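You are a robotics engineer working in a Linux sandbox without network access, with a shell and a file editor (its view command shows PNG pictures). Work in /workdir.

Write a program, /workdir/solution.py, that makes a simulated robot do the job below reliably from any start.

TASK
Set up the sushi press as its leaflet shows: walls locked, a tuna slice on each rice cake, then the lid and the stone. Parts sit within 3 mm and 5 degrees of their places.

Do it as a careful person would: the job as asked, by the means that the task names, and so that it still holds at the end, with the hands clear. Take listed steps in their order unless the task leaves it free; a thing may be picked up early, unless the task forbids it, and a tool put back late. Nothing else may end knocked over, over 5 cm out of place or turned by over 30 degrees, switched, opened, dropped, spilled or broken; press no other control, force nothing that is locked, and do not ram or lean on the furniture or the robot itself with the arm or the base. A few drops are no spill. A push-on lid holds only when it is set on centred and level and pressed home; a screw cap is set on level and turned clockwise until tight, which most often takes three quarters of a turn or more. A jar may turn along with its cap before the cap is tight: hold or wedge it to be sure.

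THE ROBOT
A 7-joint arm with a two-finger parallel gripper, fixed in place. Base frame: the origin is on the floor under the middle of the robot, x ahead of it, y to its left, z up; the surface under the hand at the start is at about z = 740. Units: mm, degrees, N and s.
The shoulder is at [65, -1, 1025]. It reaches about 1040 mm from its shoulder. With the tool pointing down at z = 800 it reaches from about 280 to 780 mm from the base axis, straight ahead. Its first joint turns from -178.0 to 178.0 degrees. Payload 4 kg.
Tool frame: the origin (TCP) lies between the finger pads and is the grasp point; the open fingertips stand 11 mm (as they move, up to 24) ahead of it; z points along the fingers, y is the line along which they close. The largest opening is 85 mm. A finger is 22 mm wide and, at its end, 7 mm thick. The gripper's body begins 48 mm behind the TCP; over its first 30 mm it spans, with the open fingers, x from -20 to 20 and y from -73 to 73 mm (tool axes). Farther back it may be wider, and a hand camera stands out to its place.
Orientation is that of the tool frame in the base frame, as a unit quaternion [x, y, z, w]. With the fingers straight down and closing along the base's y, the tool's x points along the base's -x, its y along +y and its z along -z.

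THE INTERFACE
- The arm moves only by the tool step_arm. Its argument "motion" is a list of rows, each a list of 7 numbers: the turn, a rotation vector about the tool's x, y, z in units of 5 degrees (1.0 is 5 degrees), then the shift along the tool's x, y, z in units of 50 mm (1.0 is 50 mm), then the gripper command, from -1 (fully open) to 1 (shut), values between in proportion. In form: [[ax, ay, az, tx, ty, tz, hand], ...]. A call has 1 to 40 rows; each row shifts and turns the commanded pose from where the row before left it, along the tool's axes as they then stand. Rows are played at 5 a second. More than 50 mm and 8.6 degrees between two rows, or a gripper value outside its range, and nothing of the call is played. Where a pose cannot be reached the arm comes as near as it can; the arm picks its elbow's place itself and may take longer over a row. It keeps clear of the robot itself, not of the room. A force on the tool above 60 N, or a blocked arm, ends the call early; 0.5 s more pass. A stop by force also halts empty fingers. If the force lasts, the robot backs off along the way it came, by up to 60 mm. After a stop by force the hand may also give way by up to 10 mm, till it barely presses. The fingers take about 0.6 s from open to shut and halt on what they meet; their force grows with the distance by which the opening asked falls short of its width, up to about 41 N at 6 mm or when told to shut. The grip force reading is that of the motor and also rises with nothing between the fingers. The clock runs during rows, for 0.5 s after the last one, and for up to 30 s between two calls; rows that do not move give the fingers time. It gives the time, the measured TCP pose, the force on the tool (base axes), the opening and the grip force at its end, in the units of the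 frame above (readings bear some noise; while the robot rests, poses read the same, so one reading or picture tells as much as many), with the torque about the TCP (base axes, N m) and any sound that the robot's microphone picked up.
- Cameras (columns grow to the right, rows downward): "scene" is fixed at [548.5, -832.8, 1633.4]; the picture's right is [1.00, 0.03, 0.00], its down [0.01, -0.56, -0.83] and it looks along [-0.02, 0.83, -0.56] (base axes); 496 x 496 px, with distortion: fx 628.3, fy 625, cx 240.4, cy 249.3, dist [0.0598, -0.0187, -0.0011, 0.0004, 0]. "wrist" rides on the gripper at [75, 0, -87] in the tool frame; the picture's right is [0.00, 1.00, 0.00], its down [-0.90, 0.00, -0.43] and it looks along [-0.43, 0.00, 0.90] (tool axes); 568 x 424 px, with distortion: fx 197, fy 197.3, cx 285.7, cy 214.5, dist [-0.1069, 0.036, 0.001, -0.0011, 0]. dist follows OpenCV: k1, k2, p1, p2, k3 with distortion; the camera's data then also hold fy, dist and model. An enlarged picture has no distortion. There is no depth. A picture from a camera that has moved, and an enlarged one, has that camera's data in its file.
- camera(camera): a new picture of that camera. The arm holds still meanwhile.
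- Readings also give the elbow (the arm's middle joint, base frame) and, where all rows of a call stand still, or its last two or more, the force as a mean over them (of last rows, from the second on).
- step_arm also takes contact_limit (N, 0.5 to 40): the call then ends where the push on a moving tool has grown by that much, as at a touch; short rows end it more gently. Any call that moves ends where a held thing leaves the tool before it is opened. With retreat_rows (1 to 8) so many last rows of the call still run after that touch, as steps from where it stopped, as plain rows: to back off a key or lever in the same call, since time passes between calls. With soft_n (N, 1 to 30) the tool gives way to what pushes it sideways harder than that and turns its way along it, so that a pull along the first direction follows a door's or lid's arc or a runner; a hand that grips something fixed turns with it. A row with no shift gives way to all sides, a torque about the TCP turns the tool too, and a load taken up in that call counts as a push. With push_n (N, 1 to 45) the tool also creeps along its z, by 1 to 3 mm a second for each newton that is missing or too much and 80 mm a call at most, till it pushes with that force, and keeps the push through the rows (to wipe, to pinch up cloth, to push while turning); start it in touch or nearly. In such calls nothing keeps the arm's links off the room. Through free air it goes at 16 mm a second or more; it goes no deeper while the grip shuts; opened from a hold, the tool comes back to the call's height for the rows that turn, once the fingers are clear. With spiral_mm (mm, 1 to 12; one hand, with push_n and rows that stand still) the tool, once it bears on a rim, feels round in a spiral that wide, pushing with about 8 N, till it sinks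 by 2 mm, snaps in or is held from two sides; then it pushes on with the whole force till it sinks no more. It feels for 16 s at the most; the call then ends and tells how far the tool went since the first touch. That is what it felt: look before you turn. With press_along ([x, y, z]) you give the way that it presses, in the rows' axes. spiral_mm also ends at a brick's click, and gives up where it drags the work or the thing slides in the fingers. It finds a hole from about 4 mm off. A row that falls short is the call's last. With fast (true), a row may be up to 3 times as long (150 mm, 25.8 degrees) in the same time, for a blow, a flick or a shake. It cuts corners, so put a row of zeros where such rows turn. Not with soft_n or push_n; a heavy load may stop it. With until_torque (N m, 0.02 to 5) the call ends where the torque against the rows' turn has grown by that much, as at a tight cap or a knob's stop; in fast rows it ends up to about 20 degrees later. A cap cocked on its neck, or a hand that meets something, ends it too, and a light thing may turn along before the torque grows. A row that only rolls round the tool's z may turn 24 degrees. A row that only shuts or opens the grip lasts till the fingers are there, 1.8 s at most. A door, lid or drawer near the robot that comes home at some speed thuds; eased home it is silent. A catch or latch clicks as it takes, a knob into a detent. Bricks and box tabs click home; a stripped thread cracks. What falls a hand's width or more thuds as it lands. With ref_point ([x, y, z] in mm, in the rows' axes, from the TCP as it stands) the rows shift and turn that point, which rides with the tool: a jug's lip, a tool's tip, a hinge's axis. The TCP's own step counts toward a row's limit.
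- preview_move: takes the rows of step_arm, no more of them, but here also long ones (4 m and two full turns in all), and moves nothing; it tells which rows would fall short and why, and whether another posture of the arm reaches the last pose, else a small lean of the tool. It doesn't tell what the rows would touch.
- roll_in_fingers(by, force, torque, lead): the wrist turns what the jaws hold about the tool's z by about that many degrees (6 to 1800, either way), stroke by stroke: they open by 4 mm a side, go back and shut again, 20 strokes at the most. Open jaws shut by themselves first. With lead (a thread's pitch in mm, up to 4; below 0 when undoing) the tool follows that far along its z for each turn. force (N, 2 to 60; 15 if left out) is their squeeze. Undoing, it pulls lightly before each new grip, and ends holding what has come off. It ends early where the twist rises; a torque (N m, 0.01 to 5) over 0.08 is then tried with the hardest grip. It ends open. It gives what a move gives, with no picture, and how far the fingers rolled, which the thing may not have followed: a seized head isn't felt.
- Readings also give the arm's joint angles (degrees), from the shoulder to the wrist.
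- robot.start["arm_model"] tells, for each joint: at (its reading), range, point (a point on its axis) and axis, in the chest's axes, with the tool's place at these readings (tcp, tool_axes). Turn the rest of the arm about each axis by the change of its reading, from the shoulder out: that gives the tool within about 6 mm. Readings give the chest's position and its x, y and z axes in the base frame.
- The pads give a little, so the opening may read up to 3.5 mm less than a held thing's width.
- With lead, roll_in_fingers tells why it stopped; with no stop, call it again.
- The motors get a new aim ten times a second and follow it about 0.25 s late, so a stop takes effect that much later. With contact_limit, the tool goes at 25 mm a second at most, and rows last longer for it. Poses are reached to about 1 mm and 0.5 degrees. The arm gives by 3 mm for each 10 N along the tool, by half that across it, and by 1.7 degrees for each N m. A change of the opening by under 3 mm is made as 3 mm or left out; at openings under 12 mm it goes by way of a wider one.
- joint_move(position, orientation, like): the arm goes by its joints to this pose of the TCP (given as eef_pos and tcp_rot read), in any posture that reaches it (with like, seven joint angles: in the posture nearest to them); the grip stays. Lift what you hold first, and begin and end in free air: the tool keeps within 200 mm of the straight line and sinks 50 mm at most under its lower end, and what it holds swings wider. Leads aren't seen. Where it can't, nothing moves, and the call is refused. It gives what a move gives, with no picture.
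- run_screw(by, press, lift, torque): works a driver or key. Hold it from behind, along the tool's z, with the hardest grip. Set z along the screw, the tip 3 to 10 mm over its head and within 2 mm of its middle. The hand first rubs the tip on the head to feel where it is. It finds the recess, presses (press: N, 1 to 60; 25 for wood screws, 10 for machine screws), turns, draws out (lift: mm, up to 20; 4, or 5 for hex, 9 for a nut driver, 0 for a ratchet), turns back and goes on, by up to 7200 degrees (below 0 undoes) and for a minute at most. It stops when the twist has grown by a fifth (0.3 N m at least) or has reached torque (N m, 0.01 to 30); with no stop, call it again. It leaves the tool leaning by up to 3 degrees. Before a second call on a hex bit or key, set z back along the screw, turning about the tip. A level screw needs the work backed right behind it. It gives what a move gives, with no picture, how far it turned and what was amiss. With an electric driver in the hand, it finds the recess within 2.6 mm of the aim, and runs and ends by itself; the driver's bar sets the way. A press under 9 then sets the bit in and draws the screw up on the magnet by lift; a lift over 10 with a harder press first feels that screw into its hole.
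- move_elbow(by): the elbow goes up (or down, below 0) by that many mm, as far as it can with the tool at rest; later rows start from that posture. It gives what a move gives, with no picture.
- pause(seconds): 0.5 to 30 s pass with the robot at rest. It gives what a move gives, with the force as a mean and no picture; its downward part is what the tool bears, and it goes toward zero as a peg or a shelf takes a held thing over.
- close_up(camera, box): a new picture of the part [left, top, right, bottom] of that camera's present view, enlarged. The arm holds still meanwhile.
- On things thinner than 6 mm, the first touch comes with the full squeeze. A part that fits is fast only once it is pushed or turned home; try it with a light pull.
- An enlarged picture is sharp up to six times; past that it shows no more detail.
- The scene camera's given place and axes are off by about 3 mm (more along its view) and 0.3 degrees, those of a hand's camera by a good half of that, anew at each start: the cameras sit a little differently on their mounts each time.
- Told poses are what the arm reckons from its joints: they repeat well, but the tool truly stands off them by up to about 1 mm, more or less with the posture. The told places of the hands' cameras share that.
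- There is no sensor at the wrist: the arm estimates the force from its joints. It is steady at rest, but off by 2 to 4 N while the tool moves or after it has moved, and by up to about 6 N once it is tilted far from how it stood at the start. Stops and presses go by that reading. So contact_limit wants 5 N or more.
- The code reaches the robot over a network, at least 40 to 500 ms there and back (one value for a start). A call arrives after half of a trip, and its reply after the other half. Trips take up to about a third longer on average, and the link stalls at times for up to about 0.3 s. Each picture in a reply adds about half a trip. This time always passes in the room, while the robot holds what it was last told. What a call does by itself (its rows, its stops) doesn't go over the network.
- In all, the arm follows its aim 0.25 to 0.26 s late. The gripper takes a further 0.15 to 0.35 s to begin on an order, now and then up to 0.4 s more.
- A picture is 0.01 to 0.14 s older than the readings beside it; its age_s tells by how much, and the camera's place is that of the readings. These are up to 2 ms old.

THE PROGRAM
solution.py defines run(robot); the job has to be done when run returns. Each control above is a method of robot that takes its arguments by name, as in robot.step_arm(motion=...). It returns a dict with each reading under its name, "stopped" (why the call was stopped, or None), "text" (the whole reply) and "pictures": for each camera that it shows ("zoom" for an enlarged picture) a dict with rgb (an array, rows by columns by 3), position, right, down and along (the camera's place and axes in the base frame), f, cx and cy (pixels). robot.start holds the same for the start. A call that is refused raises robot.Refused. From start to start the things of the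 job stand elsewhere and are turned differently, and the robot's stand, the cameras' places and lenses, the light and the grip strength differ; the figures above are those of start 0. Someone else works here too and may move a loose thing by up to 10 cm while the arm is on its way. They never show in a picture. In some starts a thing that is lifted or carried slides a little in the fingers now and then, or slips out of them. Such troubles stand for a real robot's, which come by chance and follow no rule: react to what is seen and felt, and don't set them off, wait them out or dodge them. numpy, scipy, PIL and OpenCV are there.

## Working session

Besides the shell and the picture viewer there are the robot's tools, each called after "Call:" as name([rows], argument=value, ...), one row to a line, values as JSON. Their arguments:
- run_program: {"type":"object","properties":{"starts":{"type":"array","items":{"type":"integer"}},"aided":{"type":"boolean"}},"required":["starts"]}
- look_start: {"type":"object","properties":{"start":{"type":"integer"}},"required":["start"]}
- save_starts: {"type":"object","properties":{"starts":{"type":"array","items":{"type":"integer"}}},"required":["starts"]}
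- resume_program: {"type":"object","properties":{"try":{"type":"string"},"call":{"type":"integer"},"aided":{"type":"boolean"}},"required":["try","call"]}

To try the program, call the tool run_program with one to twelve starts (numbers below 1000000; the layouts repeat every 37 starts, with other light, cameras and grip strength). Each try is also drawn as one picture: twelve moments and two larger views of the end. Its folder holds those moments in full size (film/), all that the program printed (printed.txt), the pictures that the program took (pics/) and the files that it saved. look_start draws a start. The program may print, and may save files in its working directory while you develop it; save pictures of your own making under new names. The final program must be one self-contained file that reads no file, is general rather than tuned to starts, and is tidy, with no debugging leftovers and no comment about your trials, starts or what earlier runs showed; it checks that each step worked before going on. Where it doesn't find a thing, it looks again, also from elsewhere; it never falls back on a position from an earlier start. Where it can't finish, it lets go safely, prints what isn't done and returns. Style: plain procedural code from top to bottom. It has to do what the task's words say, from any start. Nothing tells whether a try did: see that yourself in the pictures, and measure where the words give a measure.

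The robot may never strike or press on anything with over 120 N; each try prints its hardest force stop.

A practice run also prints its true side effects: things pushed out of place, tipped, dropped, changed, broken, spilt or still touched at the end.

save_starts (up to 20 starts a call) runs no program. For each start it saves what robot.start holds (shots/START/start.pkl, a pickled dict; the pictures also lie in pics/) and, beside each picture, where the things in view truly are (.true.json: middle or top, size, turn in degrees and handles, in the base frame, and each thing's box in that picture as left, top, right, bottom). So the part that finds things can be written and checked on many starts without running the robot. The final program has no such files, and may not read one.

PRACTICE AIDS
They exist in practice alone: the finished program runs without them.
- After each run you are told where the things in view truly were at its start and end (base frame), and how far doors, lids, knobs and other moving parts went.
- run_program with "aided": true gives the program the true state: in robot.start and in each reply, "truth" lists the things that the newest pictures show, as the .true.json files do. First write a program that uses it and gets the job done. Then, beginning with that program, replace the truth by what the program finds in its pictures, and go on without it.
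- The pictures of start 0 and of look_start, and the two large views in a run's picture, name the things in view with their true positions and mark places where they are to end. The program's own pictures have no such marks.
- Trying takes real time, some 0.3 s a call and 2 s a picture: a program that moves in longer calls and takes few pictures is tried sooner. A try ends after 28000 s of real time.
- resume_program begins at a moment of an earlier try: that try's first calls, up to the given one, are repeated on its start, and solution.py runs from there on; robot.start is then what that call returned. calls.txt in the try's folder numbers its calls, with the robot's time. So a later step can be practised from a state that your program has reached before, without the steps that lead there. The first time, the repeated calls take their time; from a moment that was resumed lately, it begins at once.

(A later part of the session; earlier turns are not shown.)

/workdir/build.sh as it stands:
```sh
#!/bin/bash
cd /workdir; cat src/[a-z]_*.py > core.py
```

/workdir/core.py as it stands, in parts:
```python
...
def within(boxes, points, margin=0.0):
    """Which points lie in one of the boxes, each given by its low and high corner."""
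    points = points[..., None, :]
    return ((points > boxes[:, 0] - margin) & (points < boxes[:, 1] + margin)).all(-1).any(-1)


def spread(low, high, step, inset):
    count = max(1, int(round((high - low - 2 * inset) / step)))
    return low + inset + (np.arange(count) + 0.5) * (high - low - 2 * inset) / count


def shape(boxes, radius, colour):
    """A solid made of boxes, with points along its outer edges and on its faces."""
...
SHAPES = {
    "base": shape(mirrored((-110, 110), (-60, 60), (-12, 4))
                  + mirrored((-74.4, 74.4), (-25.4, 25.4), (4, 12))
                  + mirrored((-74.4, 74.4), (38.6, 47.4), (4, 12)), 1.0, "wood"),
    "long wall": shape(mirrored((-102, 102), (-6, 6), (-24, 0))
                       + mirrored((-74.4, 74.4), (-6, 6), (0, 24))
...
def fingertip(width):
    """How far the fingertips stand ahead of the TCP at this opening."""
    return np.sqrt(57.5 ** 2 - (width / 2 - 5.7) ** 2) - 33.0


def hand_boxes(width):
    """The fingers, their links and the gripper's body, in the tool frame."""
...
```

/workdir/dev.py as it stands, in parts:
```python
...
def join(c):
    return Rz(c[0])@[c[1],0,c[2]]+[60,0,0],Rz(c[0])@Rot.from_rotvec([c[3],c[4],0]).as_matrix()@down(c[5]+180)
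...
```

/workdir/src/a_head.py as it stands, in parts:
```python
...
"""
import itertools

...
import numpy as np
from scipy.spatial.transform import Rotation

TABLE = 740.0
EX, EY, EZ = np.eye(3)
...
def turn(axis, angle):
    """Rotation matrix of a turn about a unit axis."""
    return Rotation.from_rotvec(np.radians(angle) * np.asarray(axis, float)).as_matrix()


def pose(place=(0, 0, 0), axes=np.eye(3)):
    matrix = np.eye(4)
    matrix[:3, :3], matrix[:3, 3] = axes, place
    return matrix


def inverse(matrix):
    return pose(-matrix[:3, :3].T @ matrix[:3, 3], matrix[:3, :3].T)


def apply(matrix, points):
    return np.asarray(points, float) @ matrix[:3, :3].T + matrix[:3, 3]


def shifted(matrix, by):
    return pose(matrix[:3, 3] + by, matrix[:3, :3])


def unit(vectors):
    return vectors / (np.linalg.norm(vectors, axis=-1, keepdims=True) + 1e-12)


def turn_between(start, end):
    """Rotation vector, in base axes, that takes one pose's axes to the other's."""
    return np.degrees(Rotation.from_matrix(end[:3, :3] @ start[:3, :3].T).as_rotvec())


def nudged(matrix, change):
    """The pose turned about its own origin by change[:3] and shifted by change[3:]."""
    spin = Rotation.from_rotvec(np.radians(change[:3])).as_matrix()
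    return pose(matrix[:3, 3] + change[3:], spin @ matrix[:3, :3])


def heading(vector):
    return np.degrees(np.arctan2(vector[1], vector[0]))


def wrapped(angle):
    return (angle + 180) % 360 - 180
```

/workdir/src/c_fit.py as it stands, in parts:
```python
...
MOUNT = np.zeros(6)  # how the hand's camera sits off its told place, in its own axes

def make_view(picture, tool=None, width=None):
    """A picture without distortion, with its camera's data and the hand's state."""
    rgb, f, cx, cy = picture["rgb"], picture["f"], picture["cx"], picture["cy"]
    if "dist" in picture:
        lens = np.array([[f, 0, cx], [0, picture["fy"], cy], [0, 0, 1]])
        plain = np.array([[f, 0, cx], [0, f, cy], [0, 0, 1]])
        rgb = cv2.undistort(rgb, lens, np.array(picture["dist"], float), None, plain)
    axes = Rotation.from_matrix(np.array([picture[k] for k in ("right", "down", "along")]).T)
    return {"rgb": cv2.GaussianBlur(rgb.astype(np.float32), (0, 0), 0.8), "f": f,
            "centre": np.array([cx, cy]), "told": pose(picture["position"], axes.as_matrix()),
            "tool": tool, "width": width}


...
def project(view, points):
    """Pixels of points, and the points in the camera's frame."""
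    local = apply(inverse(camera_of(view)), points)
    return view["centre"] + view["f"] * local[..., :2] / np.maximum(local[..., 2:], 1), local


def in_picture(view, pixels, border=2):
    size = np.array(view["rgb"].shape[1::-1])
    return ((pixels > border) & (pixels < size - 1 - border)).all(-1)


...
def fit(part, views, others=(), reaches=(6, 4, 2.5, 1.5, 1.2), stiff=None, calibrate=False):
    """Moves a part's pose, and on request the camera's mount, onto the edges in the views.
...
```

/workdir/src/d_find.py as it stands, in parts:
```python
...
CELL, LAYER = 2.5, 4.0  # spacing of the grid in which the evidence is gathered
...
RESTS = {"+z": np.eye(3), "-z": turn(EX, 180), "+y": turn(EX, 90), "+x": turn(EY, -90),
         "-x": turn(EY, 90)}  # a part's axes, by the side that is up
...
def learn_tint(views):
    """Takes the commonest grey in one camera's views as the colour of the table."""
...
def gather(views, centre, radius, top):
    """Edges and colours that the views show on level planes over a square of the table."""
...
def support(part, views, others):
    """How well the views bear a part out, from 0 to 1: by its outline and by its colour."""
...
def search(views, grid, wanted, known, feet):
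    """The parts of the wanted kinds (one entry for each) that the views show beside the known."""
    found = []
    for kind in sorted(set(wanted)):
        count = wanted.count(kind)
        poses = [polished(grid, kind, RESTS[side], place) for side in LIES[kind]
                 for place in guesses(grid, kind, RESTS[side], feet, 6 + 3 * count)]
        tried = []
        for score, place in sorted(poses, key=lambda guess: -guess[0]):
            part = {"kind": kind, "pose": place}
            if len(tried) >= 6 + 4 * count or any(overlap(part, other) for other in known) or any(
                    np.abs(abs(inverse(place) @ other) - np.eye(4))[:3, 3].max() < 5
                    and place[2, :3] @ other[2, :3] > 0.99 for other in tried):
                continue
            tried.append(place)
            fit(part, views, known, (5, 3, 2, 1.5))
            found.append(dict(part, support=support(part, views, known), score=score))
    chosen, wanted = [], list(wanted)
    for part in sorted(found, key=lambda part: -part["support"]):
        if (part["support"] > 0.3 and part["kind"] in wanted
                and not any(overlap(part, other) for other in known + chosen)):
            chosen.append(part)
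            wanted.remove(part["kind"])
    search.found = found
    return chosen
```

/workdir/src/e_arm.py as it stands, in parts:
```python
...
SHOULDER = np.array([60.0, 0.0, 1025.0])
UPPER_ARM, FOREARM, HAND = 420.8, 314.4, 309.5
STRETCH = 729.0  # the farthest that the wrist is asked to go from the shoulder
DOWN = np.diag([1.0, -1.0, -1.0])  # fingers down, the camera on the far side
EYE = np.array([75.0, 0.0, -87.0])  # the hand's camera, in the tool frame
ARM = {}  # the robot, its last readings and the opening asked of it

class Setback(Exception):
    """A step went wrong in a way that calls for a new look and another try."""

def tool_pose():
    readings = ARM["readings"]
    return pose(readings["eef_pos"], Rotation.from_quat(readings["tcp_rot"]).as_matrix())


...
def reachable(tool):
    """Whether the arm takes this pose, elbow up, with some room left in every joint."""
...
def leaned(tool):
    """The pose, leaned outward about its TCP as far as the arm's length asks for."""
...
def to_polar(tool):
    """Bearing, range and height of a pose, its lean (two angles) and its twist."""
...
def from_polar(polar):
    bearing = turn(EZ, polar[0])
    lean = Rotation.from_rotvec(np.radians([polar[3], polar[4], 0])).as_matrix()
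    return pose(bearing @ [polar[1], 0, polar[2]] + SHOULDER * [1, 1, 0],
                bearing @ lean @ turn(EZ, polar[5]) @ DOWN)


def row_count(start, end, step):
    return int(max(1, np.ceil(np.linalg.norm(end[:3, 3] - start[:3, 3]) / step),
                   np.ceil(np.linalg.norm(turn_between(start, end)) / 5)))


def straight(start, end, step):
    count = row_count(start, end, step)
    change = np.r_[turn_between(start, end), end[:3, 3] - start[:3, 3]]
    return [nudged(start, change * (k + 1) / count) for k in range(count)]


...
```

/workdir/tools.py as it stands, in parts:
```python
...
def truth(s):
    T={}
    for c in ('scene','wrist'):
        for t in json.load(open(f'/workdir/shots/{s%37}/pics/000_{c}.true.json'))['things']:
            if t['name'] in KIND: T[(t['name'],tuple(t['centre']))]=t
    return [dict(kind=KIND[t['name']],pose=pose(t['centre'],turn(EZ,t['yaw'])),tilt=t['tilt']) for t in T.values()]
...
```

View /tmp/a.png

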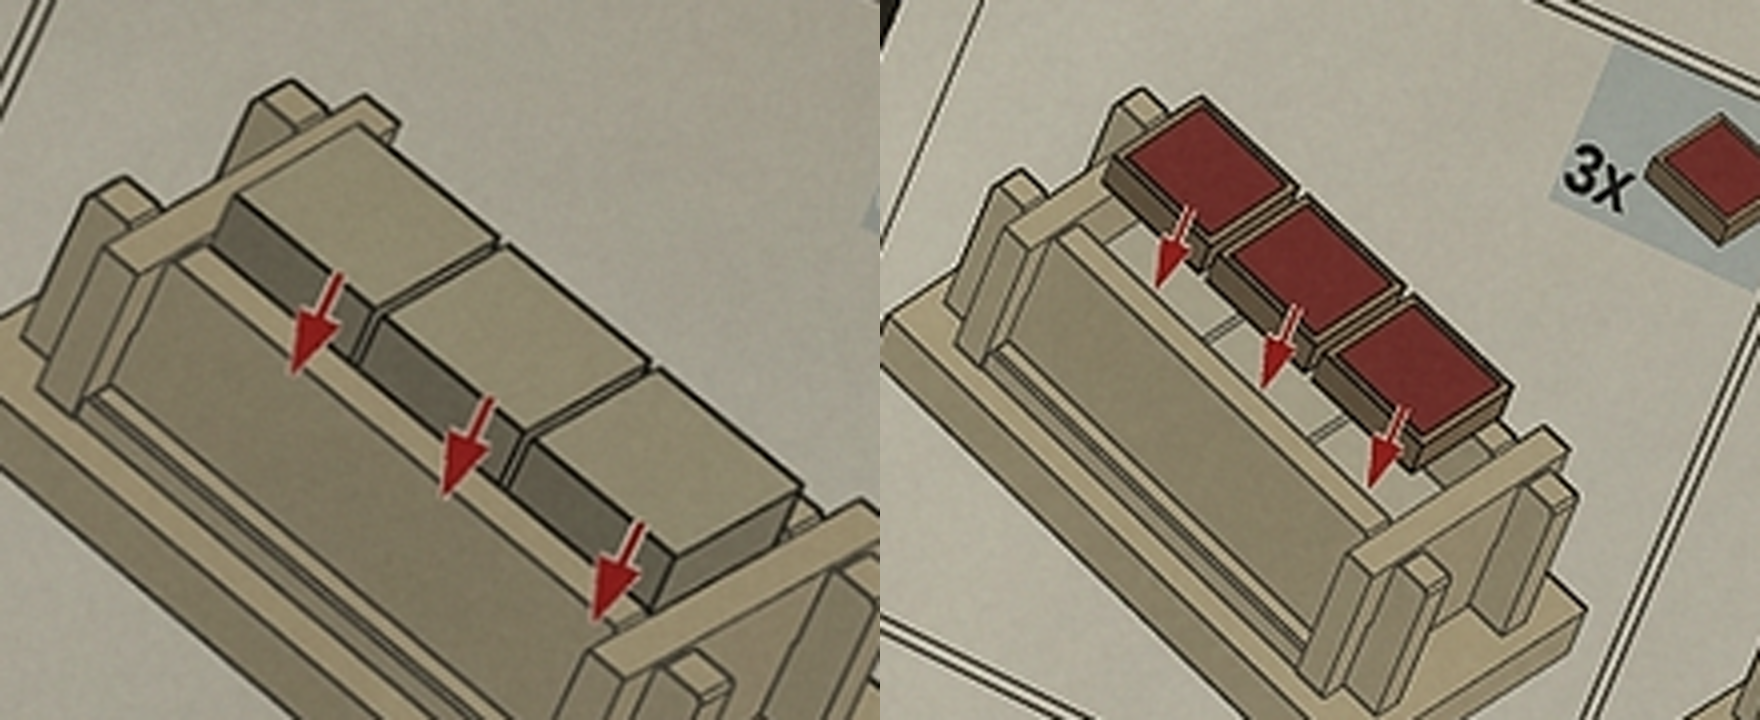

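```bash
cd /workdir
python - <<'E'
import re
s=open('src/e_arm.py').read()
a=s.index('def row_count');
s=s[:a]+'''def straight(start, end, step, turn_step=5):
    """Poses along the straight way, at most a step apart."""
    change = np.r_[turn_between(start, end), end[:3, 3] - start[:3, 3]]
    count = 1 + int(max(np.linalg.norm(change[3:]) / step, np.linalg.norm(change[:3]) / turn_step))
    return [nudged(start, change * (k + 1) / count) for k in range(count)]


def arc(start, end):
    """Poses that sweep round the robot, start and end gently, and don't wind up the wrist."""
    a, b = to_polar(start), to_polar(end)
    knots = [from_polar(a + (b - a) * t) for t in np.linspace(0, 1, 5)]
    count = 1 + int(sum(max(np.linalg.norm(q[:3, 3] - p[:3, 3]) / 33,
                            np.linalg.norm(turn_between(p, q)) / 6)
                        for p, q in zip(knots, knots[1:])))
    times = np.arange(count + 1) / count
    return [from_polar(a + (b - a) * t) for t in times - np.sin(2 * np.pi * times) / 22]


def play(path, **options):
    """Sends the tool along these poses. Gives why it was stopped, or None."""
    rows, last = [], tool_pose()
    for goal in path:
        for here in straight(last, leaned(goal), 49, 8.4):
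            step = inverse(last) @ here
            rows.append(np.r_[turn_between(np.eye(4), step) / 5, step[:3, 3] / 50,
                              1 - ARM["opening"] / 42.5].tolist())
            last = here
    for first in range(0, len(rows), 40):
        ARM["readings"] = ARM["robot"].step_arm(motion=rows[first:first + 40], **options)
        if ARM["readings"]["stopped"]:
            return ARM["readings"]["stopped"]
    return None


def follow(path):
    """Moves through free air."""
    stopped = play(path)
    if stopped:
        raise Setback(stopped)


def settle(goal, within_mm=0.35):
    """Goes straight to a pose nearby and works off what is left."""
    for _ in range(4):
        here = tool_pose()
        if (np.linalg.norm(here[:3, 3] - goal[:3, 3]) < within_mm
                and np.linalg.norm(turn_between(here, leaned(goal))) < 0.7 * within_mm):
            return
        follow(straight(here, goal, 15))
    if np.linalg.norm(tool_pose()[:3, 3] - goal[:3, 3]) > 3:
        raise Setback("the arm doesn't get to its pose")


def feel_to(goal, force):
    """Goes straight to a pose or to a touch. Gives how far short of the pose it ended."""
    way = unit(goal[:3, 3] - tool_pose()[:3, 3])
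    stopped = play(straight(tool_pose(), goal, 5), contact_limit=force)
    if stopped and "left the tool" in stopped:
        raise Setback(stopped)
    return (goal[:3, 3] - tool_pose()[:3, 3]) @ way


def set_opening(width):
    """Drives the fingers to an opening. Gives the opening and the grip force that result."""
    ARM["opening"] = float(np.clip(width, 0, 85))
    ARM["readings"] = ARM["robot"].step_arm(motion=[[0] * 6 + [1 - ARM["opening"] / 42.5]])
    return ARM["readings"]["gripper_width"], ARM["readings"]["finger_force"]


def snap(points=None):
    """An enlarged picture of these points, or of all that lies ahead of the fingers."""
    first, tool = ARM["robot"].start, tool_pose()
    picture = first["pictures"]["wrist"]
    size = np.array(picture["rgb"].shape[1::-1])
    low, high = size * [0.19, 0], size * [0.81, 0.63]
    if points is not None:
        camera = inverse(tool_pose(first)) @ told_camera(picture)
        local = apply(inverse(tool @ camera), points)
        rays = local[:, :2] / np.maximum(local[:, 2:], 30)
        rays *= 1 + picture["dist"][0] * np.minimum((rays ** 2).sum(1, keepdims=True), 0.8)
        pixels = picture["f"] * rays + [picture["cx"], picture["cy"]]
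        low = np.clip(pixels.min(0) - 14, 0, size - 80)
        high = np.clip(pixels.max(0) + 14, low + 80, size)
    reply = ARM["robot"].close_up(camera="wrist", box=[int(v) for v in (*low, *high)])
    return make_view(reply["pictures"]["zoom"], tool, ARM["readings"]["gripper_width"])
'''
s=s.replace('''def tool_pose():
    readings = ARM["readings"]
''','''def tool_pose(readings=None):
    readings = readings or ARM["readings"]
''')
open('src/e_arm.py','w').write(s)
s=open('src/c_fit.py').read()
s=s.replace('''def make_view(''','''def told_camera(picture):
    axes = np.array([picture[name] for name in ("right", "down", "along")]).T
    return pose(picture["position"], Rotation.from_matrix(axes).as_matrix())


def make_view(''')
s=s.replace('''    axes = Rotation.from_matrix(np.array([picture[k] for k in ("right", "down", "along")]).T)
''','')
s=s.replace('''"told": pose(picture["position"], axes.as_matrix()),
            "tool": tool''','''"told": told_camera(picture), "tool": tool''')
open('src/c_fit.py','w').write(s)
s=open('src/a_head.py').read()
s=s.replace('import itertools','import functools\nimport itertools').replace('from scipy.spatial.transform','from scipy.spatial import ConvexHull\nfrom scipy.spatial.transform')
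open('src/a_head.py','w').write(s)
E
cat > src/f_plan.py <<'E'

# ---------------------------------------------------------------- choosing grips and ways

WORK = {"parts": [], "base": None, "held": None}  # also what the survey tells of the table
FOOD = ("rice cake", "tuna slice")
BOARD = 8.0  # the height allowed for whatever flat thing covers the table
# Where a part may be held: closing axis, middle and half sizes of the piece between the pads,
# and offsets along the part.
HOLDS = {
    "long wall": [(k, (0, 0, 0), (102, 6, 24), (0, -20, 20, -42, 42, -62, 62)) for k in (1, 2)],
    "short wall": [(k, (0, 0, 0), (50, 6, 24), (0, -14, 14, -28, 28)) for k in (1, 2)],
    "lid": [(0, (0, 0, 8), (8, 20, 9), (-48, 48)), (1, (0, 0, -9), (74, 25, 8), (0, -20, 20))],
    "stone": [(k, (0, 0, 0), (37, 23, 22.5), (0, -12, 12)) for k in (0, 1, 2)],
    "rice cake": [(k, (0, 0, 0), (23.5, 23.5, 10), (0,)) for k in (0, 1)],
    "tuna slice": [(k, (0, 0, 0), (23, 23, 5.5), (0,)) for k in (0, 1)],
}


def cloud(part):
    model = SHAPES[part["kind"]]
    return apply(part["pose"], np.vstack([model["edges"][:, 0], model["faces"][:, 0]]))


def corners(boxes):
    return np.vstack([list(itertools.product(*box.T)) for box in boxes])


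def whole_hand(width):
    """The hand with its camera and the wrist behind it."""
    return np.vstack([hand_boxes(width), [[(38, -22, -112), (92, 22, -76)],
                                          [(-42, -42, -HAND - 40), (42, 42, -150)]]])


@functools.cache
def grips(kind):
    """The ways to hold a part: tool poses in the part's frame, widths, and how poor each is."""
    pad = np.array([(x, 0, -z) for x in spread(-11, 11, 3, 0) for z in spread(0, 24, 1, 0)])
    found = []
    for (axis, middle, half, offsets), angle in itertools.product(HOLDS[kind], range(48)):
        across, half = np.eye(3)[axis], np.array(half)
        along = turn(across, 7.5 * angle) @ np.eye(3)[axis - 1]
        axes = np.array([np.cross(across, along), across, along]).T
        face = np.argmax(abs(along) / half)
        for offset, depth in itertools.product(offsets, (22, 16, 13, 10.5, 9, 7.5)):
            short = (half[face] - depth + 11 * abs(axes[face, 0])) / abs(along[face])
            tip = pose(middle + offset * EX - short * along, axes)
            sides = [apply(tip, pad + side * (half[axis] - 0.5) * EY) for side in (1, -1)]
            touched = [points[within(SHAPES[kind]["boxes"], points)] for points in sides]
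            area = 3.1 * min(len(points) for points in touched)
            if area > 60:
                lever = np.linalg.norm(np.cross(np.vstack(touched).mean(0), across))
                cost = 300 / area + (lever / 40) ** 2 + 0.3 * depth * (kind in FOOD)
                found += [(tip @ pose(-fingertip(2 * half[axis]) * EZ, turn(EZ, roll)),
                           2 * half[axis], cost) for roll in (0, 180)]
    return [np.array(column) for column in zip(*found)]


def obstacles(part):
    """Points on all that a hand at this part may meet, the part itself included."""
    points = [cloud(other) for other in WORK["parts"] if other is not part.get("of", part)]
    foot = cloud(part)[:, 2].min()
    level = TABLE + BOARD if foot < TABLE + 2.5 else min(foot, TABLE + BOARD)
    covered = WORK["covered"][np.hypot(*(WORK["covered"] - part["pose"][:2, 3]).T) < 170]
    points = np.vstack(points + [cloud(part), np.c_[covered, np.full(len(covered), level)]])
    return points[np.linalg.norm(points - part["pose"][:3, 3], axis=1) < 330]


def clearance(tool, width, opening, points):
    """The least gap between the points and a hand that opens from width to opening.

    The hand must also keep above the table, and near the room that the job's things take up.
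    """
    boxes = whole_hand(opening)
    boxes[:4, 1, 2] += fingertip(width) - fingertip(opening)
    hand = apply(tool, corners(boxes))
    beyond = (hand[:, :2] @ WORK["fence"][:, :2].T + WORK["fence"][:, 2]).max(1)
    gap = min(hand[:, 2].min() - TABLE, (70 + 0.5 * (hand[:, 2] - TABLE) - beyond).min())
    local = apply(inverse(tool), points)
    local = local[(abs(local[:, :2]) < 105).all(1) & (local[:, 2] < 35)][:, None]
    gaps = np.maximum(boxes[:, 0] - local, local - boxes[:, 1]).max(-1)
    return min(gap, (gaps - 5 * (boxes[:, 1, 2] < -40)).min(initial=99))


def room_for_hand(tool, width, points, plays):
    """How far the fingers can open past the width here, and what that lack of room costs."""
    for play_mm in plays:
        if width + play_mm <= 85 and clearance(tool, width, width + play_mm, points) > 0.9:
            return width + play_mm, 12 / play_mm
    tight = clearance(tool, width, width + plays[-1], points)
    return width + plays[-1], 8 - 2 * tight if tight > -1.5 else np.inf


def posture_cost(tool):
    if not reachable(leaned(tool)):
        return np.inf
    lean = np.linalg.norm(turn_between(tool, leaned(tool)))
    return (lean / 2.5) ** 2 + (to_polar(tool)[5] / 130) ** 4 if lean < 6 else np.inf


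def best_move(part, goals, steepest):
    """The best grip that takes a part to one of the goals, where the tool tilts by steepest at most.

    Food is let go from as low as the fingers get above its place.
    """
    frames, widths, costs = grips(part["kind"])
    start = part["pose"] @ frames
    options = []
    for goal in goals:
        end = goal @ frames
        tilts = np.degrees(np.arccos(np.clip([-start[:, 2, 2], -end[:, 2, 2]], -1, 1)))
        over = [np.linalg.norm(tools[:, :3, 3] - HAND * tools[:, :3, 2] - SHOULDER, axis=1)
                - STRETCH for tools in (start, end)]
        total = costs + ((tilts / 22) ** 2 + (np.maximum(over, 0) / 20) ** 2).sum(0)
        low = np.minimum(*[tools[:, 2, 3] + fingertip(widths) * tools[:, 2, 2]
                           - 11 * abs(tools[:, 2, 0]) for tools in (start, end)])
        usable = (tilts[0] < 62) & (tilts[1] < steepest) & (np.max(over, 0) < 32) & (low > TABLE)
        around = obstacles({"kind": part["kind"], "pose": goal, "of": part.get("of", part)})
        options += [(total[k], k, goal, around) for k in np.nonzero(usable)[0]]
    here, best, at_start = obstacles(part), {"cost": np.inf}, {}
    for cost, k, goal, there in sorted(options, key=lambda option: option[0])[:400]:
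        if cost + 2 > best["cost"]:
            break
        if k not in at_start:
            cost_here = posture_cost(start[k])
            at_start[k] = cost_here, 0, 0
            if cost_here < np.inf:
                at_start[k] = cost_here, *room_for_hand(start[k], widths[k], here, (18, 12, 8, 5))
        cost += at_start[k][0] + at_start[k][2]
        if cost < best["cost"]:
            cost += posture_cost(goal @ frames[k])
        if cost < best["cost"]:
            lift = 0
            while part["kind"] in FOOD and lift < 45:
                gap = clearance(shifted(goal @ frames[k], lift * EZ), widths[k], widths[k] + 6,
                                there[there[:, 2] > goal[2, 3] - 99])
                if gap > 1:
                    break
                lift += 1.2 - gap
            goal = shifted(goal, lift * EZ)
            release, lack = room_for_hand(goal @ frames[k], widths[k], there, (12, 6))
            if cost + lack + lift / 20 < best["cost"]:
                best = {"cost": cost + lack + lift / 20, "grip": frames[k], "width": widths[k],
                        "opening": at_start[k][1], "release": release, "goal": goal, "lift": lift}
    return best if best["cost"] < np.inf else None


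def spare_places(part, rest):
    """Poses on the bare table for a part that is to lie this way, the roomiest first."""
    spots, room = WORK["bare"], WORK["room"].copy()
    for other in WORK["parts"]:
        if other is not part.get("of", part):
            gaps = np.linalg.norm(spots[:, None] - cloud(other)[::6, :2], axis=-1)
            room = np.minimum(room, gaps.min(1))
    half = abs(rest) @ SHAPES[part["kind"]]["half"]
    beyond = (spots @ WORK["fence"][:, :2].T + WORK["fence"][:, 2]).max(1)
    worth = (np.minimum(room, 110) - 0.25 * abs(np.hypot(*(spots - SHOULDER[:2]).T) - 520)
             - 0.1 * np.hypot(*(spots - WORK["base"]["pose"][:2, 3]).T))
    worth[(room < np.hypot(*half[:2]) + 10) | (beyond > 40)] = -np.inf
    for _ in range(4):
        spot = spots[worth.argmax()]
        if worth.max() > -np.inf:
            yield [pose([*spot, TABLE + half[2]], turn(EZ, yaw) @ rest) for yaw in range(0, 360, 30)]
        worth[np.hypot(*(spots - spot).T) < 70] = -np.inf


def plan(part, goals, stops):
    """The first move of a way to one of the goals, with so many stops on the table between.

    A part that lies wrongly is turned over a quarter at a time, by way of standing on its end.
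    """
    if stops == 0:
        return best_move(part, goals, 32)
    up = part["pose"][2, :3]
    sides = ["+z"] if max(abs(up[0]), up[2]) > 0.7 else ["+x", "-x", "+z"]
    rests = [RESTS[side] for side in sides] + [RESTS["+y"] @ turn(EX, 90 - 90 * np.sign(up[1]))]
    for rest in rests[:len(sides) + (abs(up[1]) > 0.7)]:
        for places in spare_places(part, rest):
            moves = filter(None, (best_move(part, [place], 62) for place in places))
            ways = []
            for move in sorted(moves, key=lambda move: move["cost"])[:6]:
                ahead = plan({"kind": part["kind"], "pose": move["goal"], "of": part.get("of", part)},
                             goals, stops - 1)
                if ahead:
                    ways.append(dict(move, cost=move["cost"] + ahead["cost"]))
                    if "of" in part:
                        break
            if ways:
                return min(ways, key=lambda way: way["cost"])
    return None


def travel(goal):
    """Goes up, across above all the parts, and down to the goal."""
    held, here = WORK["held"], tool_pose()
    points = corners(whole_hand(ARM["opening"]))
    if held:
        points = np.vstack([points, apply(inverse(held["grip"]), corners(SHAPES[held["kind"]]["boxes"]))])
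    top = max([TABLE + 60] + [cloud(part)[:, 2].max() for part in WORK["parts"] if part is not held])
    across = [shifted(tool, EZ * max(0, top + 18 - apply(tool, points)[:, 2].min()))
              for tool in arc(here, goal)]
    up = straight(here, across[0], 22) if across[0][2, 3] > here[2, 3] + 1 else []
    down = straight(across[-1], goal, 22) if across[-1][2, 3] > goal[2, 3] + 1 else []
    follow(up + across[1:] + down)
E
cat > src/g_work.py <<'E'

# ---------------------------------------------------------------- looking

STEPS = [(kind, pose(place, turn(EZ, yaw))) for kind, yaw, places in [
    ("long wall", 0, [(0, 32, 28), (0, -32, 28)]),
    ("short wall", 90, [(81, 0, 28), (-81, 0, 28)]),
    ("rice cake", 0, [(0, 0, 22), (49.7, 0, 22), (-49.7, 0, 22)]),
    ("tuna slice", 0, [(0, 0, 37.5), (49.7, 0, 37.5), (-49.7, 0, 37.5)]),
    ("lid", 0, [(0, 0, 60)]),
    ("stone", 0, [(0, 0, 81.5)])] for place in places]  # the leaflet's steps, in the base's frame
SEEN = 0.55  # the support from which a part counts as being there


def look_from(centre, side, out, height, twist=0, points=None):
    """A picture from above a spot beside the centre and farther out than it."""
    bearing, distance = to_polar(pose(centre))[:2]
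    travel(from_polar([bearing + np.degrees(side / max(distance, 350)),
                       np.clip(distance + out, 280, 690), height, 0, 0, twist]))
    return snap(points)


def find_base():
    """Finds the base and, by looking at it from all round, how the hand's camera sits."""
    robot = ARM["robot"]
    pictures = robot.start["pictures"]
    for swing in (25, -50, -25, 0):
        views = [make_view(pictures["scene"]),
                 make_view(pictures["wrist"], tool_pose(), ARM["readings"]["gripper_width"])]
        found = []
        for view in views:
            learn_tint([view])
            found += search([view], gather([view], SHOULDER + 300 * EX, 750, TABLE + 28),
                            ["base"], [], [TABLE])
        for guess in sorted(found, key=lambda part: -part["support"] * part["score"]):
            centre = guess["pose"][:3, 3]
            views = [look_from(centre, 0, out, TABLE + height, twist) for out, height, twist in
                     [(0, 260, 0), (0, 260, 110), (0, 150, 110), (0, 150, 20), (0, 150, -110),
                      (0, 260, -110)]]
            learn_tint(views)
            for base in search(views, gather(views, centre, 240, TABLE + 28), ["base"], [], [TABLE]):
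                fit(base, views, (), (4, 2.5, 1.5, 1.2, 1, 1), calibrate=True)
                if min(support(base, [view], ()) for view in views) > SEEN:
                    WORK.update(base=base, parts=[base])
                    return
                MOUNT[:] = 0
        here = to_polar(tool_pose())
        travel(from_polar([here[0] + swing, 450, TABLE + 330, 0, 0, 0]))
        pictures = {name: robot.camera(camera=name)["pictures"][name] for name in ("scene", "wrist")}
    raise GiveUp("the base isn't to be seen")


def missing():
    wanted = ["base"] + [kind for kind, _ in STEPS]
    for part in WORK["parts"]:
        wanted.remove(part["kind"])
    return wanted


def take_stock(views, grid, feet):
    """Forgets the loose parts that aren't where they were, and searches for all that are missing."""
    for part in [part for part in WORK["parts"] if "step" not in part and part is not WORK["held"]]:
        middle = part["pose"][:3, 3]
        if sum(in_picture(view, project(view, middle)[0], 40) for view in views) >= 2:
            fit(part, views, WORK["parts"], (3, 2, 1.5))
            if support(part, views, WORK["parts"]) < SEEN and part is not WORK["base"]:
                forget(part)
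    WORK["parts"] += search(views, grid, missing(), WORK["parts"], feet)


def forget(part):
    WORK["parts"] = [other for other in WORK["parts"] if other is not part]


def survey(twist=0, span=370):
    """Looks over the table to both sides of the base, and maps where it is bare."""
    centre = WORK["base"]["pose"][:3, 3]
    sides, distance = np.linspace(-span, span, 6), to_polar(pose(centre))[1]
    views = [look_from(centre, side * distance / max(distance, 500), reach - distance, TABLE + 260,
                       twist) for reach, way in ((400, -1), (610, 1)) for side in sides[::way]]
    learn_tint(views)
    grid = gather(views, centre, span + 170, TABLE + 72)
    take_stock(views, grid, (TABLE + 1, TABLE + 7))
    bare = cv2.GaussianBlur(grid["table"][0], (0, 0), 0.8) > 0.45
    spots = grid["corner"][:2] + CELL * np.mgrid[:len(bare), :len(bare)][::-1].transpose(1, 2, 0)
    room = CELL * cv2.distanceTransform(bare.astype(np.uint8), cv2.DIST_L2, 3)[::4, ::4]
    WORK.update(covered=spots[::2, ::2][~bare[::2, ::2]], bare=spots[::4, ::4][room > 20],
                room=room[room > 20], extent=WORK.get("extent", SHOULDER[None, :2]))
    widen_fence()


def widen_fence():
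    """The hand is kept near the outline of the robot and of all the places where parts were."""
    hull = ConvexHull(np.vstack([WORK["extent"]] + [cloud(part)[:, :2] for part in WORK["parts"]]))
    WORK.update(extent=hull.points[hull.vertices], fence=hull.equations)


def look_near(centre):
    """Looks anew at all around a spot."""
    top = max(cloud(part)[:, 2].max() for part in WORK["parts"])
    views = [look_from(centre, side, out, max(TABLE + 230, top + 50))
             for side, out in ((-100, -110), (100, -110), (100, 20), (-100, 20))]
    grid = gather(views, centre, 240, TABLE + 120)
    base = WORK["base"]
    if np.linalg.norm(base["pose"][:3, 3] - centre) < 200 and not measure_press(views):
        for found in search(views, grid, ["base"], [], [TABLE]):
            move_press(found["pose"] @ pose(axes=turn(EZ, 180 * (
                found["pose"][:3, 0] @ base["pose"][:3, 0] < 0))))
    take_stock(views, grid, TABLE + np.array([1, 7, 16, 24, 34, 44, 54, 64]))
    widen_fence()


def move_press(place):
    """Notes a new pose of the base, which takes along what has been put on it."""
    change = place @ inverse(WORK["base"]["pose"])
    for part in WORK["parts"]:
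        if "step" in part or part is WORK["base"]:
            part["pose"] = change @ part["pose"]


def measure_press(views):
    """Fits the base to new views. Gives whether it is still about where it was."""
    base = dict(WORK["base"])
    others = [part for part in WORK["parts"] if part is not WORK["base"]]
    fit(base, views, others, (5, 3, 1.5, 1, 0.8), [0.3, 0.3, 3, 5, 5, 1.5])
    if support(base, views, others) < SEEN:
        return False
    move_press(base["pose"])
    return True


def inspect(part):
    """Measures a part from two sides. Gives whether it is there."""
    centre, axes = part["pose"][:3, 3], part["pose"][:3, :3]
    across = axes[:, 1] if abs(axes[2, 1]) < 0.7 else axes[:, 2]
    out, side = (turn(EZ, -heading(centre - SHOULDER)) @ unit(across * [1, 1, 0]))[:2] * 85
    if side * wrapped(heading(tool_pose()[:3, 3] - SHOULDER) - heading(centre - SHOULDER)) < 0:
        out, side = -out, -side
    height = max(TABLE + 190, cloud(part)[:, 2].max() + 70)
    views = [look_from(centre, way * side, way * out - 45, height, 0, cloud(part)) for way in (1, -1)]
    others = [other for other in WORK["parts"] if other is not part]
    trials = []
    for roll in (0, -6, 6) + (() if part["kind"] in FOOD + ("stone",) else (180,)):
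        trial = {"kind": part["kind"], "pose": part["pose"] @ pose(axes=turn(EX, roll))}
        fit(trial, views, others, (4, 3, 2, 1.2, 1))
        trials.append((support(trial, views, others) + 0.03 * trial["pose"][2, 2], trial["pose"]))
    score, part["pose"] = max(trials, key=lambda trial: trial[0])
    return score > SEEN


# ---------------------------------------------------------------- handling

SQUEEZE = {"rice cake": 5.5, "tuna slice": 2.0}  # how far the fingers go into soft food


def close_on(part, width):
    """Grips a part: wood and stone firmly, food with a few newtons."""
    if part["kind"] not in FOOD:
        if abs(set_opening(0)[0] + 1 - width) > 3.2:
            raise Setback("the fingers didn't close on the " + part["kind"])
        return
    for more in (0, 1, 2):
        if set_opening(width - SQUEEZE[part["kind"]] - more)[1] > 1.5:
            return
        set_opening(width + 4)
    raise Setback("the fingers didn't close on the " + part["kind"])


def pick(part, move):
    """Takes hold of a part, after a last look from just above it."""
    back = pose(-45 * EZ)
    ARM["opening"] = move["opening"]
    travel(part["pose"] @ move["grip"] @ back)
    view = snap(cloud(part))
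    level = abs(part["pose"][2, :3])
    fit(part, [view], WORK["parts"], (3, 2, 1.2, 1), [*(0.5 + 3 * level), *(4 - 3.3 * level)])
    if support(part, [view], WORK["parts"]) < SEEN:
        raise Setback("the " + part["kind"] + " isn't where it was")
    tool = part["pose"] @ move["grip"]
    settle(tool @ back, 0.7)
    if feel_to(tool, 6) > 2.5:
        follow(straight(tool_pose(), tool @ back, 15))
        raise Setback("the fingers met something beside the " + part["kind"])
    close_on(part, move["width"])
    missed = inverse(tool) @ tool_pose()
    part["grip"] = move["grip"] @ pose(missed[:3, 3] * [1, 0, 1])
    WORK["held"] = part
    follow(straight(tool_pose(), shifted(tool_pose(), 16 * EZ), 8))


def measure_grip(view):
    """Fits the held part to a view, as it may have slid. Gives whether it is borne out."""
    part, trials = WORK["held"], []
    others = [other for other in WORK["parts"] if other is not part]
    closing = abs(part["grip"][:3, 1])
    for swing, slide in itertools.product((0, -8, 8, -18, 18), (0, 6)):
        slid = pose(slide * EZ, turn(EY, swing)) @ inverse(part["grip"])
        trial = {"kind": part["kind"], "pose": view["tool"] @ slid}
        fit(trial, [view], others, (4, 2.5, 1.5, 1, 0.8), [*(0.7 + 5 * closing), *(5 - 4.5 * closing)])
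        trials.append((support(trial, [view], others) - 0.03 * bool(swing or slide), trial["pose"]))
        if trials[-1][0] > 0.85:
            break
    score, part["pose"] = max(trials, key=lambda trial: trial[0])
    part["grip"] = inverse(part["pose"]) @ view["tool"]
    return score > SEEN


def let_go(opening):
    set_opening(opening)
    WORK["held"] = None
    follow(straight(tool_pose(), tool_pose() @ pose(-50 * EZ), 13))


def put(move, in_press):
    """Takes the held part to the move's goal, aiming by a picture from just above it."""
    part, base = WORK["held"], WORK["base"]
    kind, local = part["kind"], inverse(base["pose"]) @ move["goal"]
    rise = {"long wall": 20, "short wall": 58, "lid": 22, "stone": 30}.get(kind, 52 - move["lift"])
    rise = (rise - 20 * (kind == "tuna slice") if in_press else 20) * EZ
    for attempt in range(4):
        goal = base["pose"] @ local if in_press else move["goal"]
        above = shifted(goal, rise) @ part["grip"]
        if np.linalg.norm(above[:2, 3] - tool_pose()[:2, 3]) > 8:
            travel(above)
        settle(above, 1.5)
        part["pose"] = tool_pose() @ inverse(part["grip"])
        view = snap(np.vstack([cloud(part), cloud(base)]) if in_press else cloud(part))
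        if not measure_grip(view):
            raise Setback("the " + kind + " doesn't show in the fingers")
        if in_press and not measure_press([view]):
            look_near(base["pose"][:3, 3])
            continue
        goal = base["pose"] @ local if in_press else move["goal"]
        tool = goal @ part["grip"]
        change = inverse(above) @ shifted(tool, rise)
        if np.linalg.norm(change[:3, 3]) > 4 or np.linalg.norm(turn_between(above, tool)) > 2.5:
            continue
        settle(shifted(tool, rise))
        if kind in FOOD or (in_press and "wall" not in kind):
            short = feel_to(shifted(tool, 0.8 * EZ), 6)
        else:
            short = feel_to(shifted(tool, -3 * EZ), 7) - 3
        if short < 2:
            part["pose"] = shifted(goal, -move["lift"] * EZ)
            let_go(move["release"])
            return
    raise Setback("the " + kind + " doesn't go into its place")


def set_aside():
    """Lays the held part on the bare table as it hangs, or lets go if it has been lost."""
    part = WORK["held"]
    if ARM["readings"]["gripper_width"] > 5 and ARM["readings"]["finger_force"] > 1:
        axes = (tool_pose() @ inverse(part["grip"]))[:3, :3]
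        for places in itertools.islice(spare_places(part, axes), 1):
            tool = pose(places[0][:3, 3], axes) @ part["grip"]
            travel(shifted(tool, 25 * EZ))
            feel_to(shifted(tool, (1 if part["kind"] in FOOD else -5) * EZ), 6)
    part["pose"] = tool_pose() @ inverse(part["grip"])
    let_go(ARM["readings"]["gripper_width"] + 14)


def error_of(part, step):
    """How far a part is from its place in the press, in mm and in degrees."""
    goals = places_for(step)
    return (np.linalg.norm(part["pose"][:3, 3] - goals[0][:3, 3]),
            min(np.linalg.norm(turn_between(part["pose"], goal)) for goal in goals))


def places_for(step):
    kind, place = STEPS[step]
    return [WORK["base"]["pose"] @ place @ pose(axes=turn(EZ, yaw))
            for yaw in range(0, 360, 90 if kind in FOOD else 180)]


def sits_right(part, step):
    """Looks whether a part has come to its place in the press."""
    views = []
    for shift in (0, 1):
        if shift:
            views.append(look_from(part["pose"][:3, 3], 0, -40, TABLE + 200, 0, cloud(WORK["base"])))
        else:
            views.append(snap(np.vstack([cloud(WORK["base"]), cloud(part)])))
        if measure_press(views):
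            fit(part, views, WORK["parts"], (3, 2, 1.2, 1), [2, 2, 4, 4, 4, 2])
            shift, angle = error_of(part, step)
            if support(part, views, WORK["parts"]) > SEEN and shift < 2.5 and angle < 4:
                return True
    return False


def next_part(step):
    """The loose part for this step that is nearest to its place; searches if none is known."""
    for twist, span in ((0, 370), (50, 480), (-50, 480), (None, None)):
        loose = [part for part in WORK["parts"] if part["kind"] == STEPS[step][0] and "step" not in part]
        if loose:
            return min(loose, key=lambda part: error_of(part, step)[0] - 200 * part["pose"][2, 2])
        if span:
            survey(twist, span)
    raise GiveUp("no loose " + STEPS[step][0] + " is to be seen")


def do_step(step):
    """Brings a part to its place in the press, by as many moves and tries as that takes."""
    for _ in range(12):
        part = next_part(step)
        try:
            if not inspect(part):
                raise Setback("the " + part["kind"] + " isn't where it was")
            for stops in range(4):
                move = plan(part, places_for(step), stops)
                if move:
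                    break
            else:
                raise Setback("there is no way to take the " + part["kind"])
            pick(part, move)
            put(move, stops == 0)
            if stops == 0:
                if not sits_right(part, step):
                    raise Setback("the " + part["kind"] + " doesn't sit right")
                part["step"] = step
                return
        except Setback as reason:
            print("Trying again:", reason)
            if WORK["held"]:
                set_aside()
            forget(part)
            look_near(part["pose"][:3, 3])
    raise GiveUp("the " + STEPS[step][0] + " can't be brought to its place")


def run(robot):
    ARM.update(robot=robot, readings=robot.start, opening=85.0)
    done = 0
    try:
        find_base()
        survey()
        for step in range(len(STEPS)):
            do_step(step)
            done += 1
    except (GiveUp, Setback, robot.Refused) as reason:
        print("Stopped:", reason)
        print("Not done:", ", ".join(kind for kind, _ in STEPS[done:]))
    if WORK["held"]:
        set_aside()
    here = to_polar(tool_pose())
    travel(from_polar([here[0], 420, TABLE + 260, 0, 0, 0]))
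E
python - <<'E'
s=open('/workdir/src/e_arm.py').read()
s=s.replace('''def tool_pose(''','''class GiveUp(Exception):
    """The job can't be finished."""


def tool_pose(''').replace('''EYE = np.array([75.0, 0.0, -87.0])  # the hand's camera, in the tool frame
''','')
open('/workdir/src/e_arm.py','w').write(s)
s=open('/workdir/src/d_find.py').read()
s=s.replace("    search.found = found\n","").replace('''key=lambda part: -part["support"]):''','''key=lambda part: -part["support"] - 0.03 * part["pose"][2, 2]):''')
open('/workdir/src/d_find.py','w').write(s)
E
./build.sh
cat > t6.py <<'E'
from tools import *
import time
for s in range(int(sys.argv[1]),37,2):
    d=pickle.load(open(f'shots/{s}/start.pkl','rb'));b=[t for t in truth(s) if t['kind']=='base'][0]
    out='%2d'%s;t0=time.process_time()
    for v in (make_view(d['pictures']['scene']),make_view(d['pictures']['wrist'],tool_pose(d),85)):
        learn_tint([v])
        f=search([v],gather([v],SHOULDER+300*EX,750,TABLE+28),['base'],[],[TABLE])
        out+=' | '+(' s%.2f/%.2f d%.0f'%(f[0]['support'],f[0]['score'],np.linalg.norm(f[0]['pose'][:3,3]-b['pose'][:3,3])) if f else 'none')
    print(out,'t%.1f'%(time.process_time()-t0))
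E
export OMP_NUM_THREADS=1 OPENBLAS_NUM_THREADS=1; (python t6.py 0 > /tmp/o1 & python t6.py 1 > /tmp/o2; wait; cat /tmp/o1 /tmp/o2 | sort -n)
```

```text
 0 |  s0.92/0.32 d8 |  s0.49/0.10 d248 t1.6
 1 |  s0.79/0.34 d6 |  s0.70/0.15 d271 t1.6
 2 |  s0.74/0.37 d16 |  s0.77/0.19 d4 t1.4
 3 |  s0.69/0.37 d5 |  s0.89/0.37 d7 t1.8
 4 |  s0.76/0.30 d34 |  s0.69/0.30 d7 t1.7
 5 |  s0.89/0.35 d20 |  s0.45/0.06 d320 t1.5
 6 |  s0.65/0.25 d226 |  s0.63/0.20 d189 t1.5
 7 |  s0.77/0.30 d20 |  s0.75/0.42 d3 t1.8
 8 |  s0.76/0.41 d15 |  s0.78/0.30 d4 t1.6
 9 |  s0.90/0.38 d5 |  s0.84/0.43 d11 t1.9
10 |  s0.71/0.36 d9 |  s0.74/0.27 d3 t1.6
11 |  s0.84/0.28 d11 |  s0.86/0.23 d5 t1.6
12 |  s0.91/0.40 d11 |  s0.82/0.37 d6 t1.6
13 |  s0.73/0.27 d16 |  s0.86/0.31 d20 t1.5
14 |  s0.85/0.29 d33 |  s0.63/0.14 d242 t1.6
15 |  s0.90/0.30 d30 |  s0.77/0.12 d9 t1.6
16 |  s0.86/0.38 d11 |  s0.64/0.22 d6 t1.5
17 |  s0.77/0.38 d12 |  s0.84/0.33 d15 t1.7
18 |  s0.87/0.31 d9 |  s0.79/0.35 d6 t1.7
19 |  s0.77/0.18 d240 |  s0.68/0.23 d288 t2.0
20 |  s0.85/0.36 d11 |  s0.68/0.21 d263 t2.2
21 |  s0.86/0.40 d9 |  s0.79/0.38 d3 t2.1
22 |  s0.71/0.32 d5 |  s0.83/0.29 d3 t2.1
23 |  s0.88/0.42 d4 |  s0.77/0.28 d4 t1.9
24 |  s0.70/0.33 d36 |  s0.61/0.11 d27 t2.7
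25 |  s0.84/0.34 d8 |  s0.74/0.37 d2 t2.1
26 |  s0.72/0.33 d25 |  s0.90/0.35 d3 t2.1
27 |  s0.61/0.20 d232 |  s0.90/0.38 d4 t2.1
28 |  s0.81/0.30 d17 |  s0.81/0.24 d5 t2.3
29 |  s0.84/0.41 d27 |  s0.68/0.21 d287 t1.7
30 |  s0.72/0.42 d3 |  s0.84/0.25 d11 t2.1
31 |  s0.74/0.36 d17 |  s0.74/0.42 d5 t2.3
32 |  s0.74/0.42 d11 |  s0.86/0.23 d5 t2.6
33 |  s0.87/0.42 d16 |  s0.38/0.06 d272 t1.7
34 |  s0.73/0.39 d5 |  s0.74/0.38 d6 t2.0
35 |  s0.95/0.33 d5 |  s0.72/0.30 d19 t2.1
36 |  s0.94/0.43 d9 |  s0.92/0.30 d4 t2.8
```

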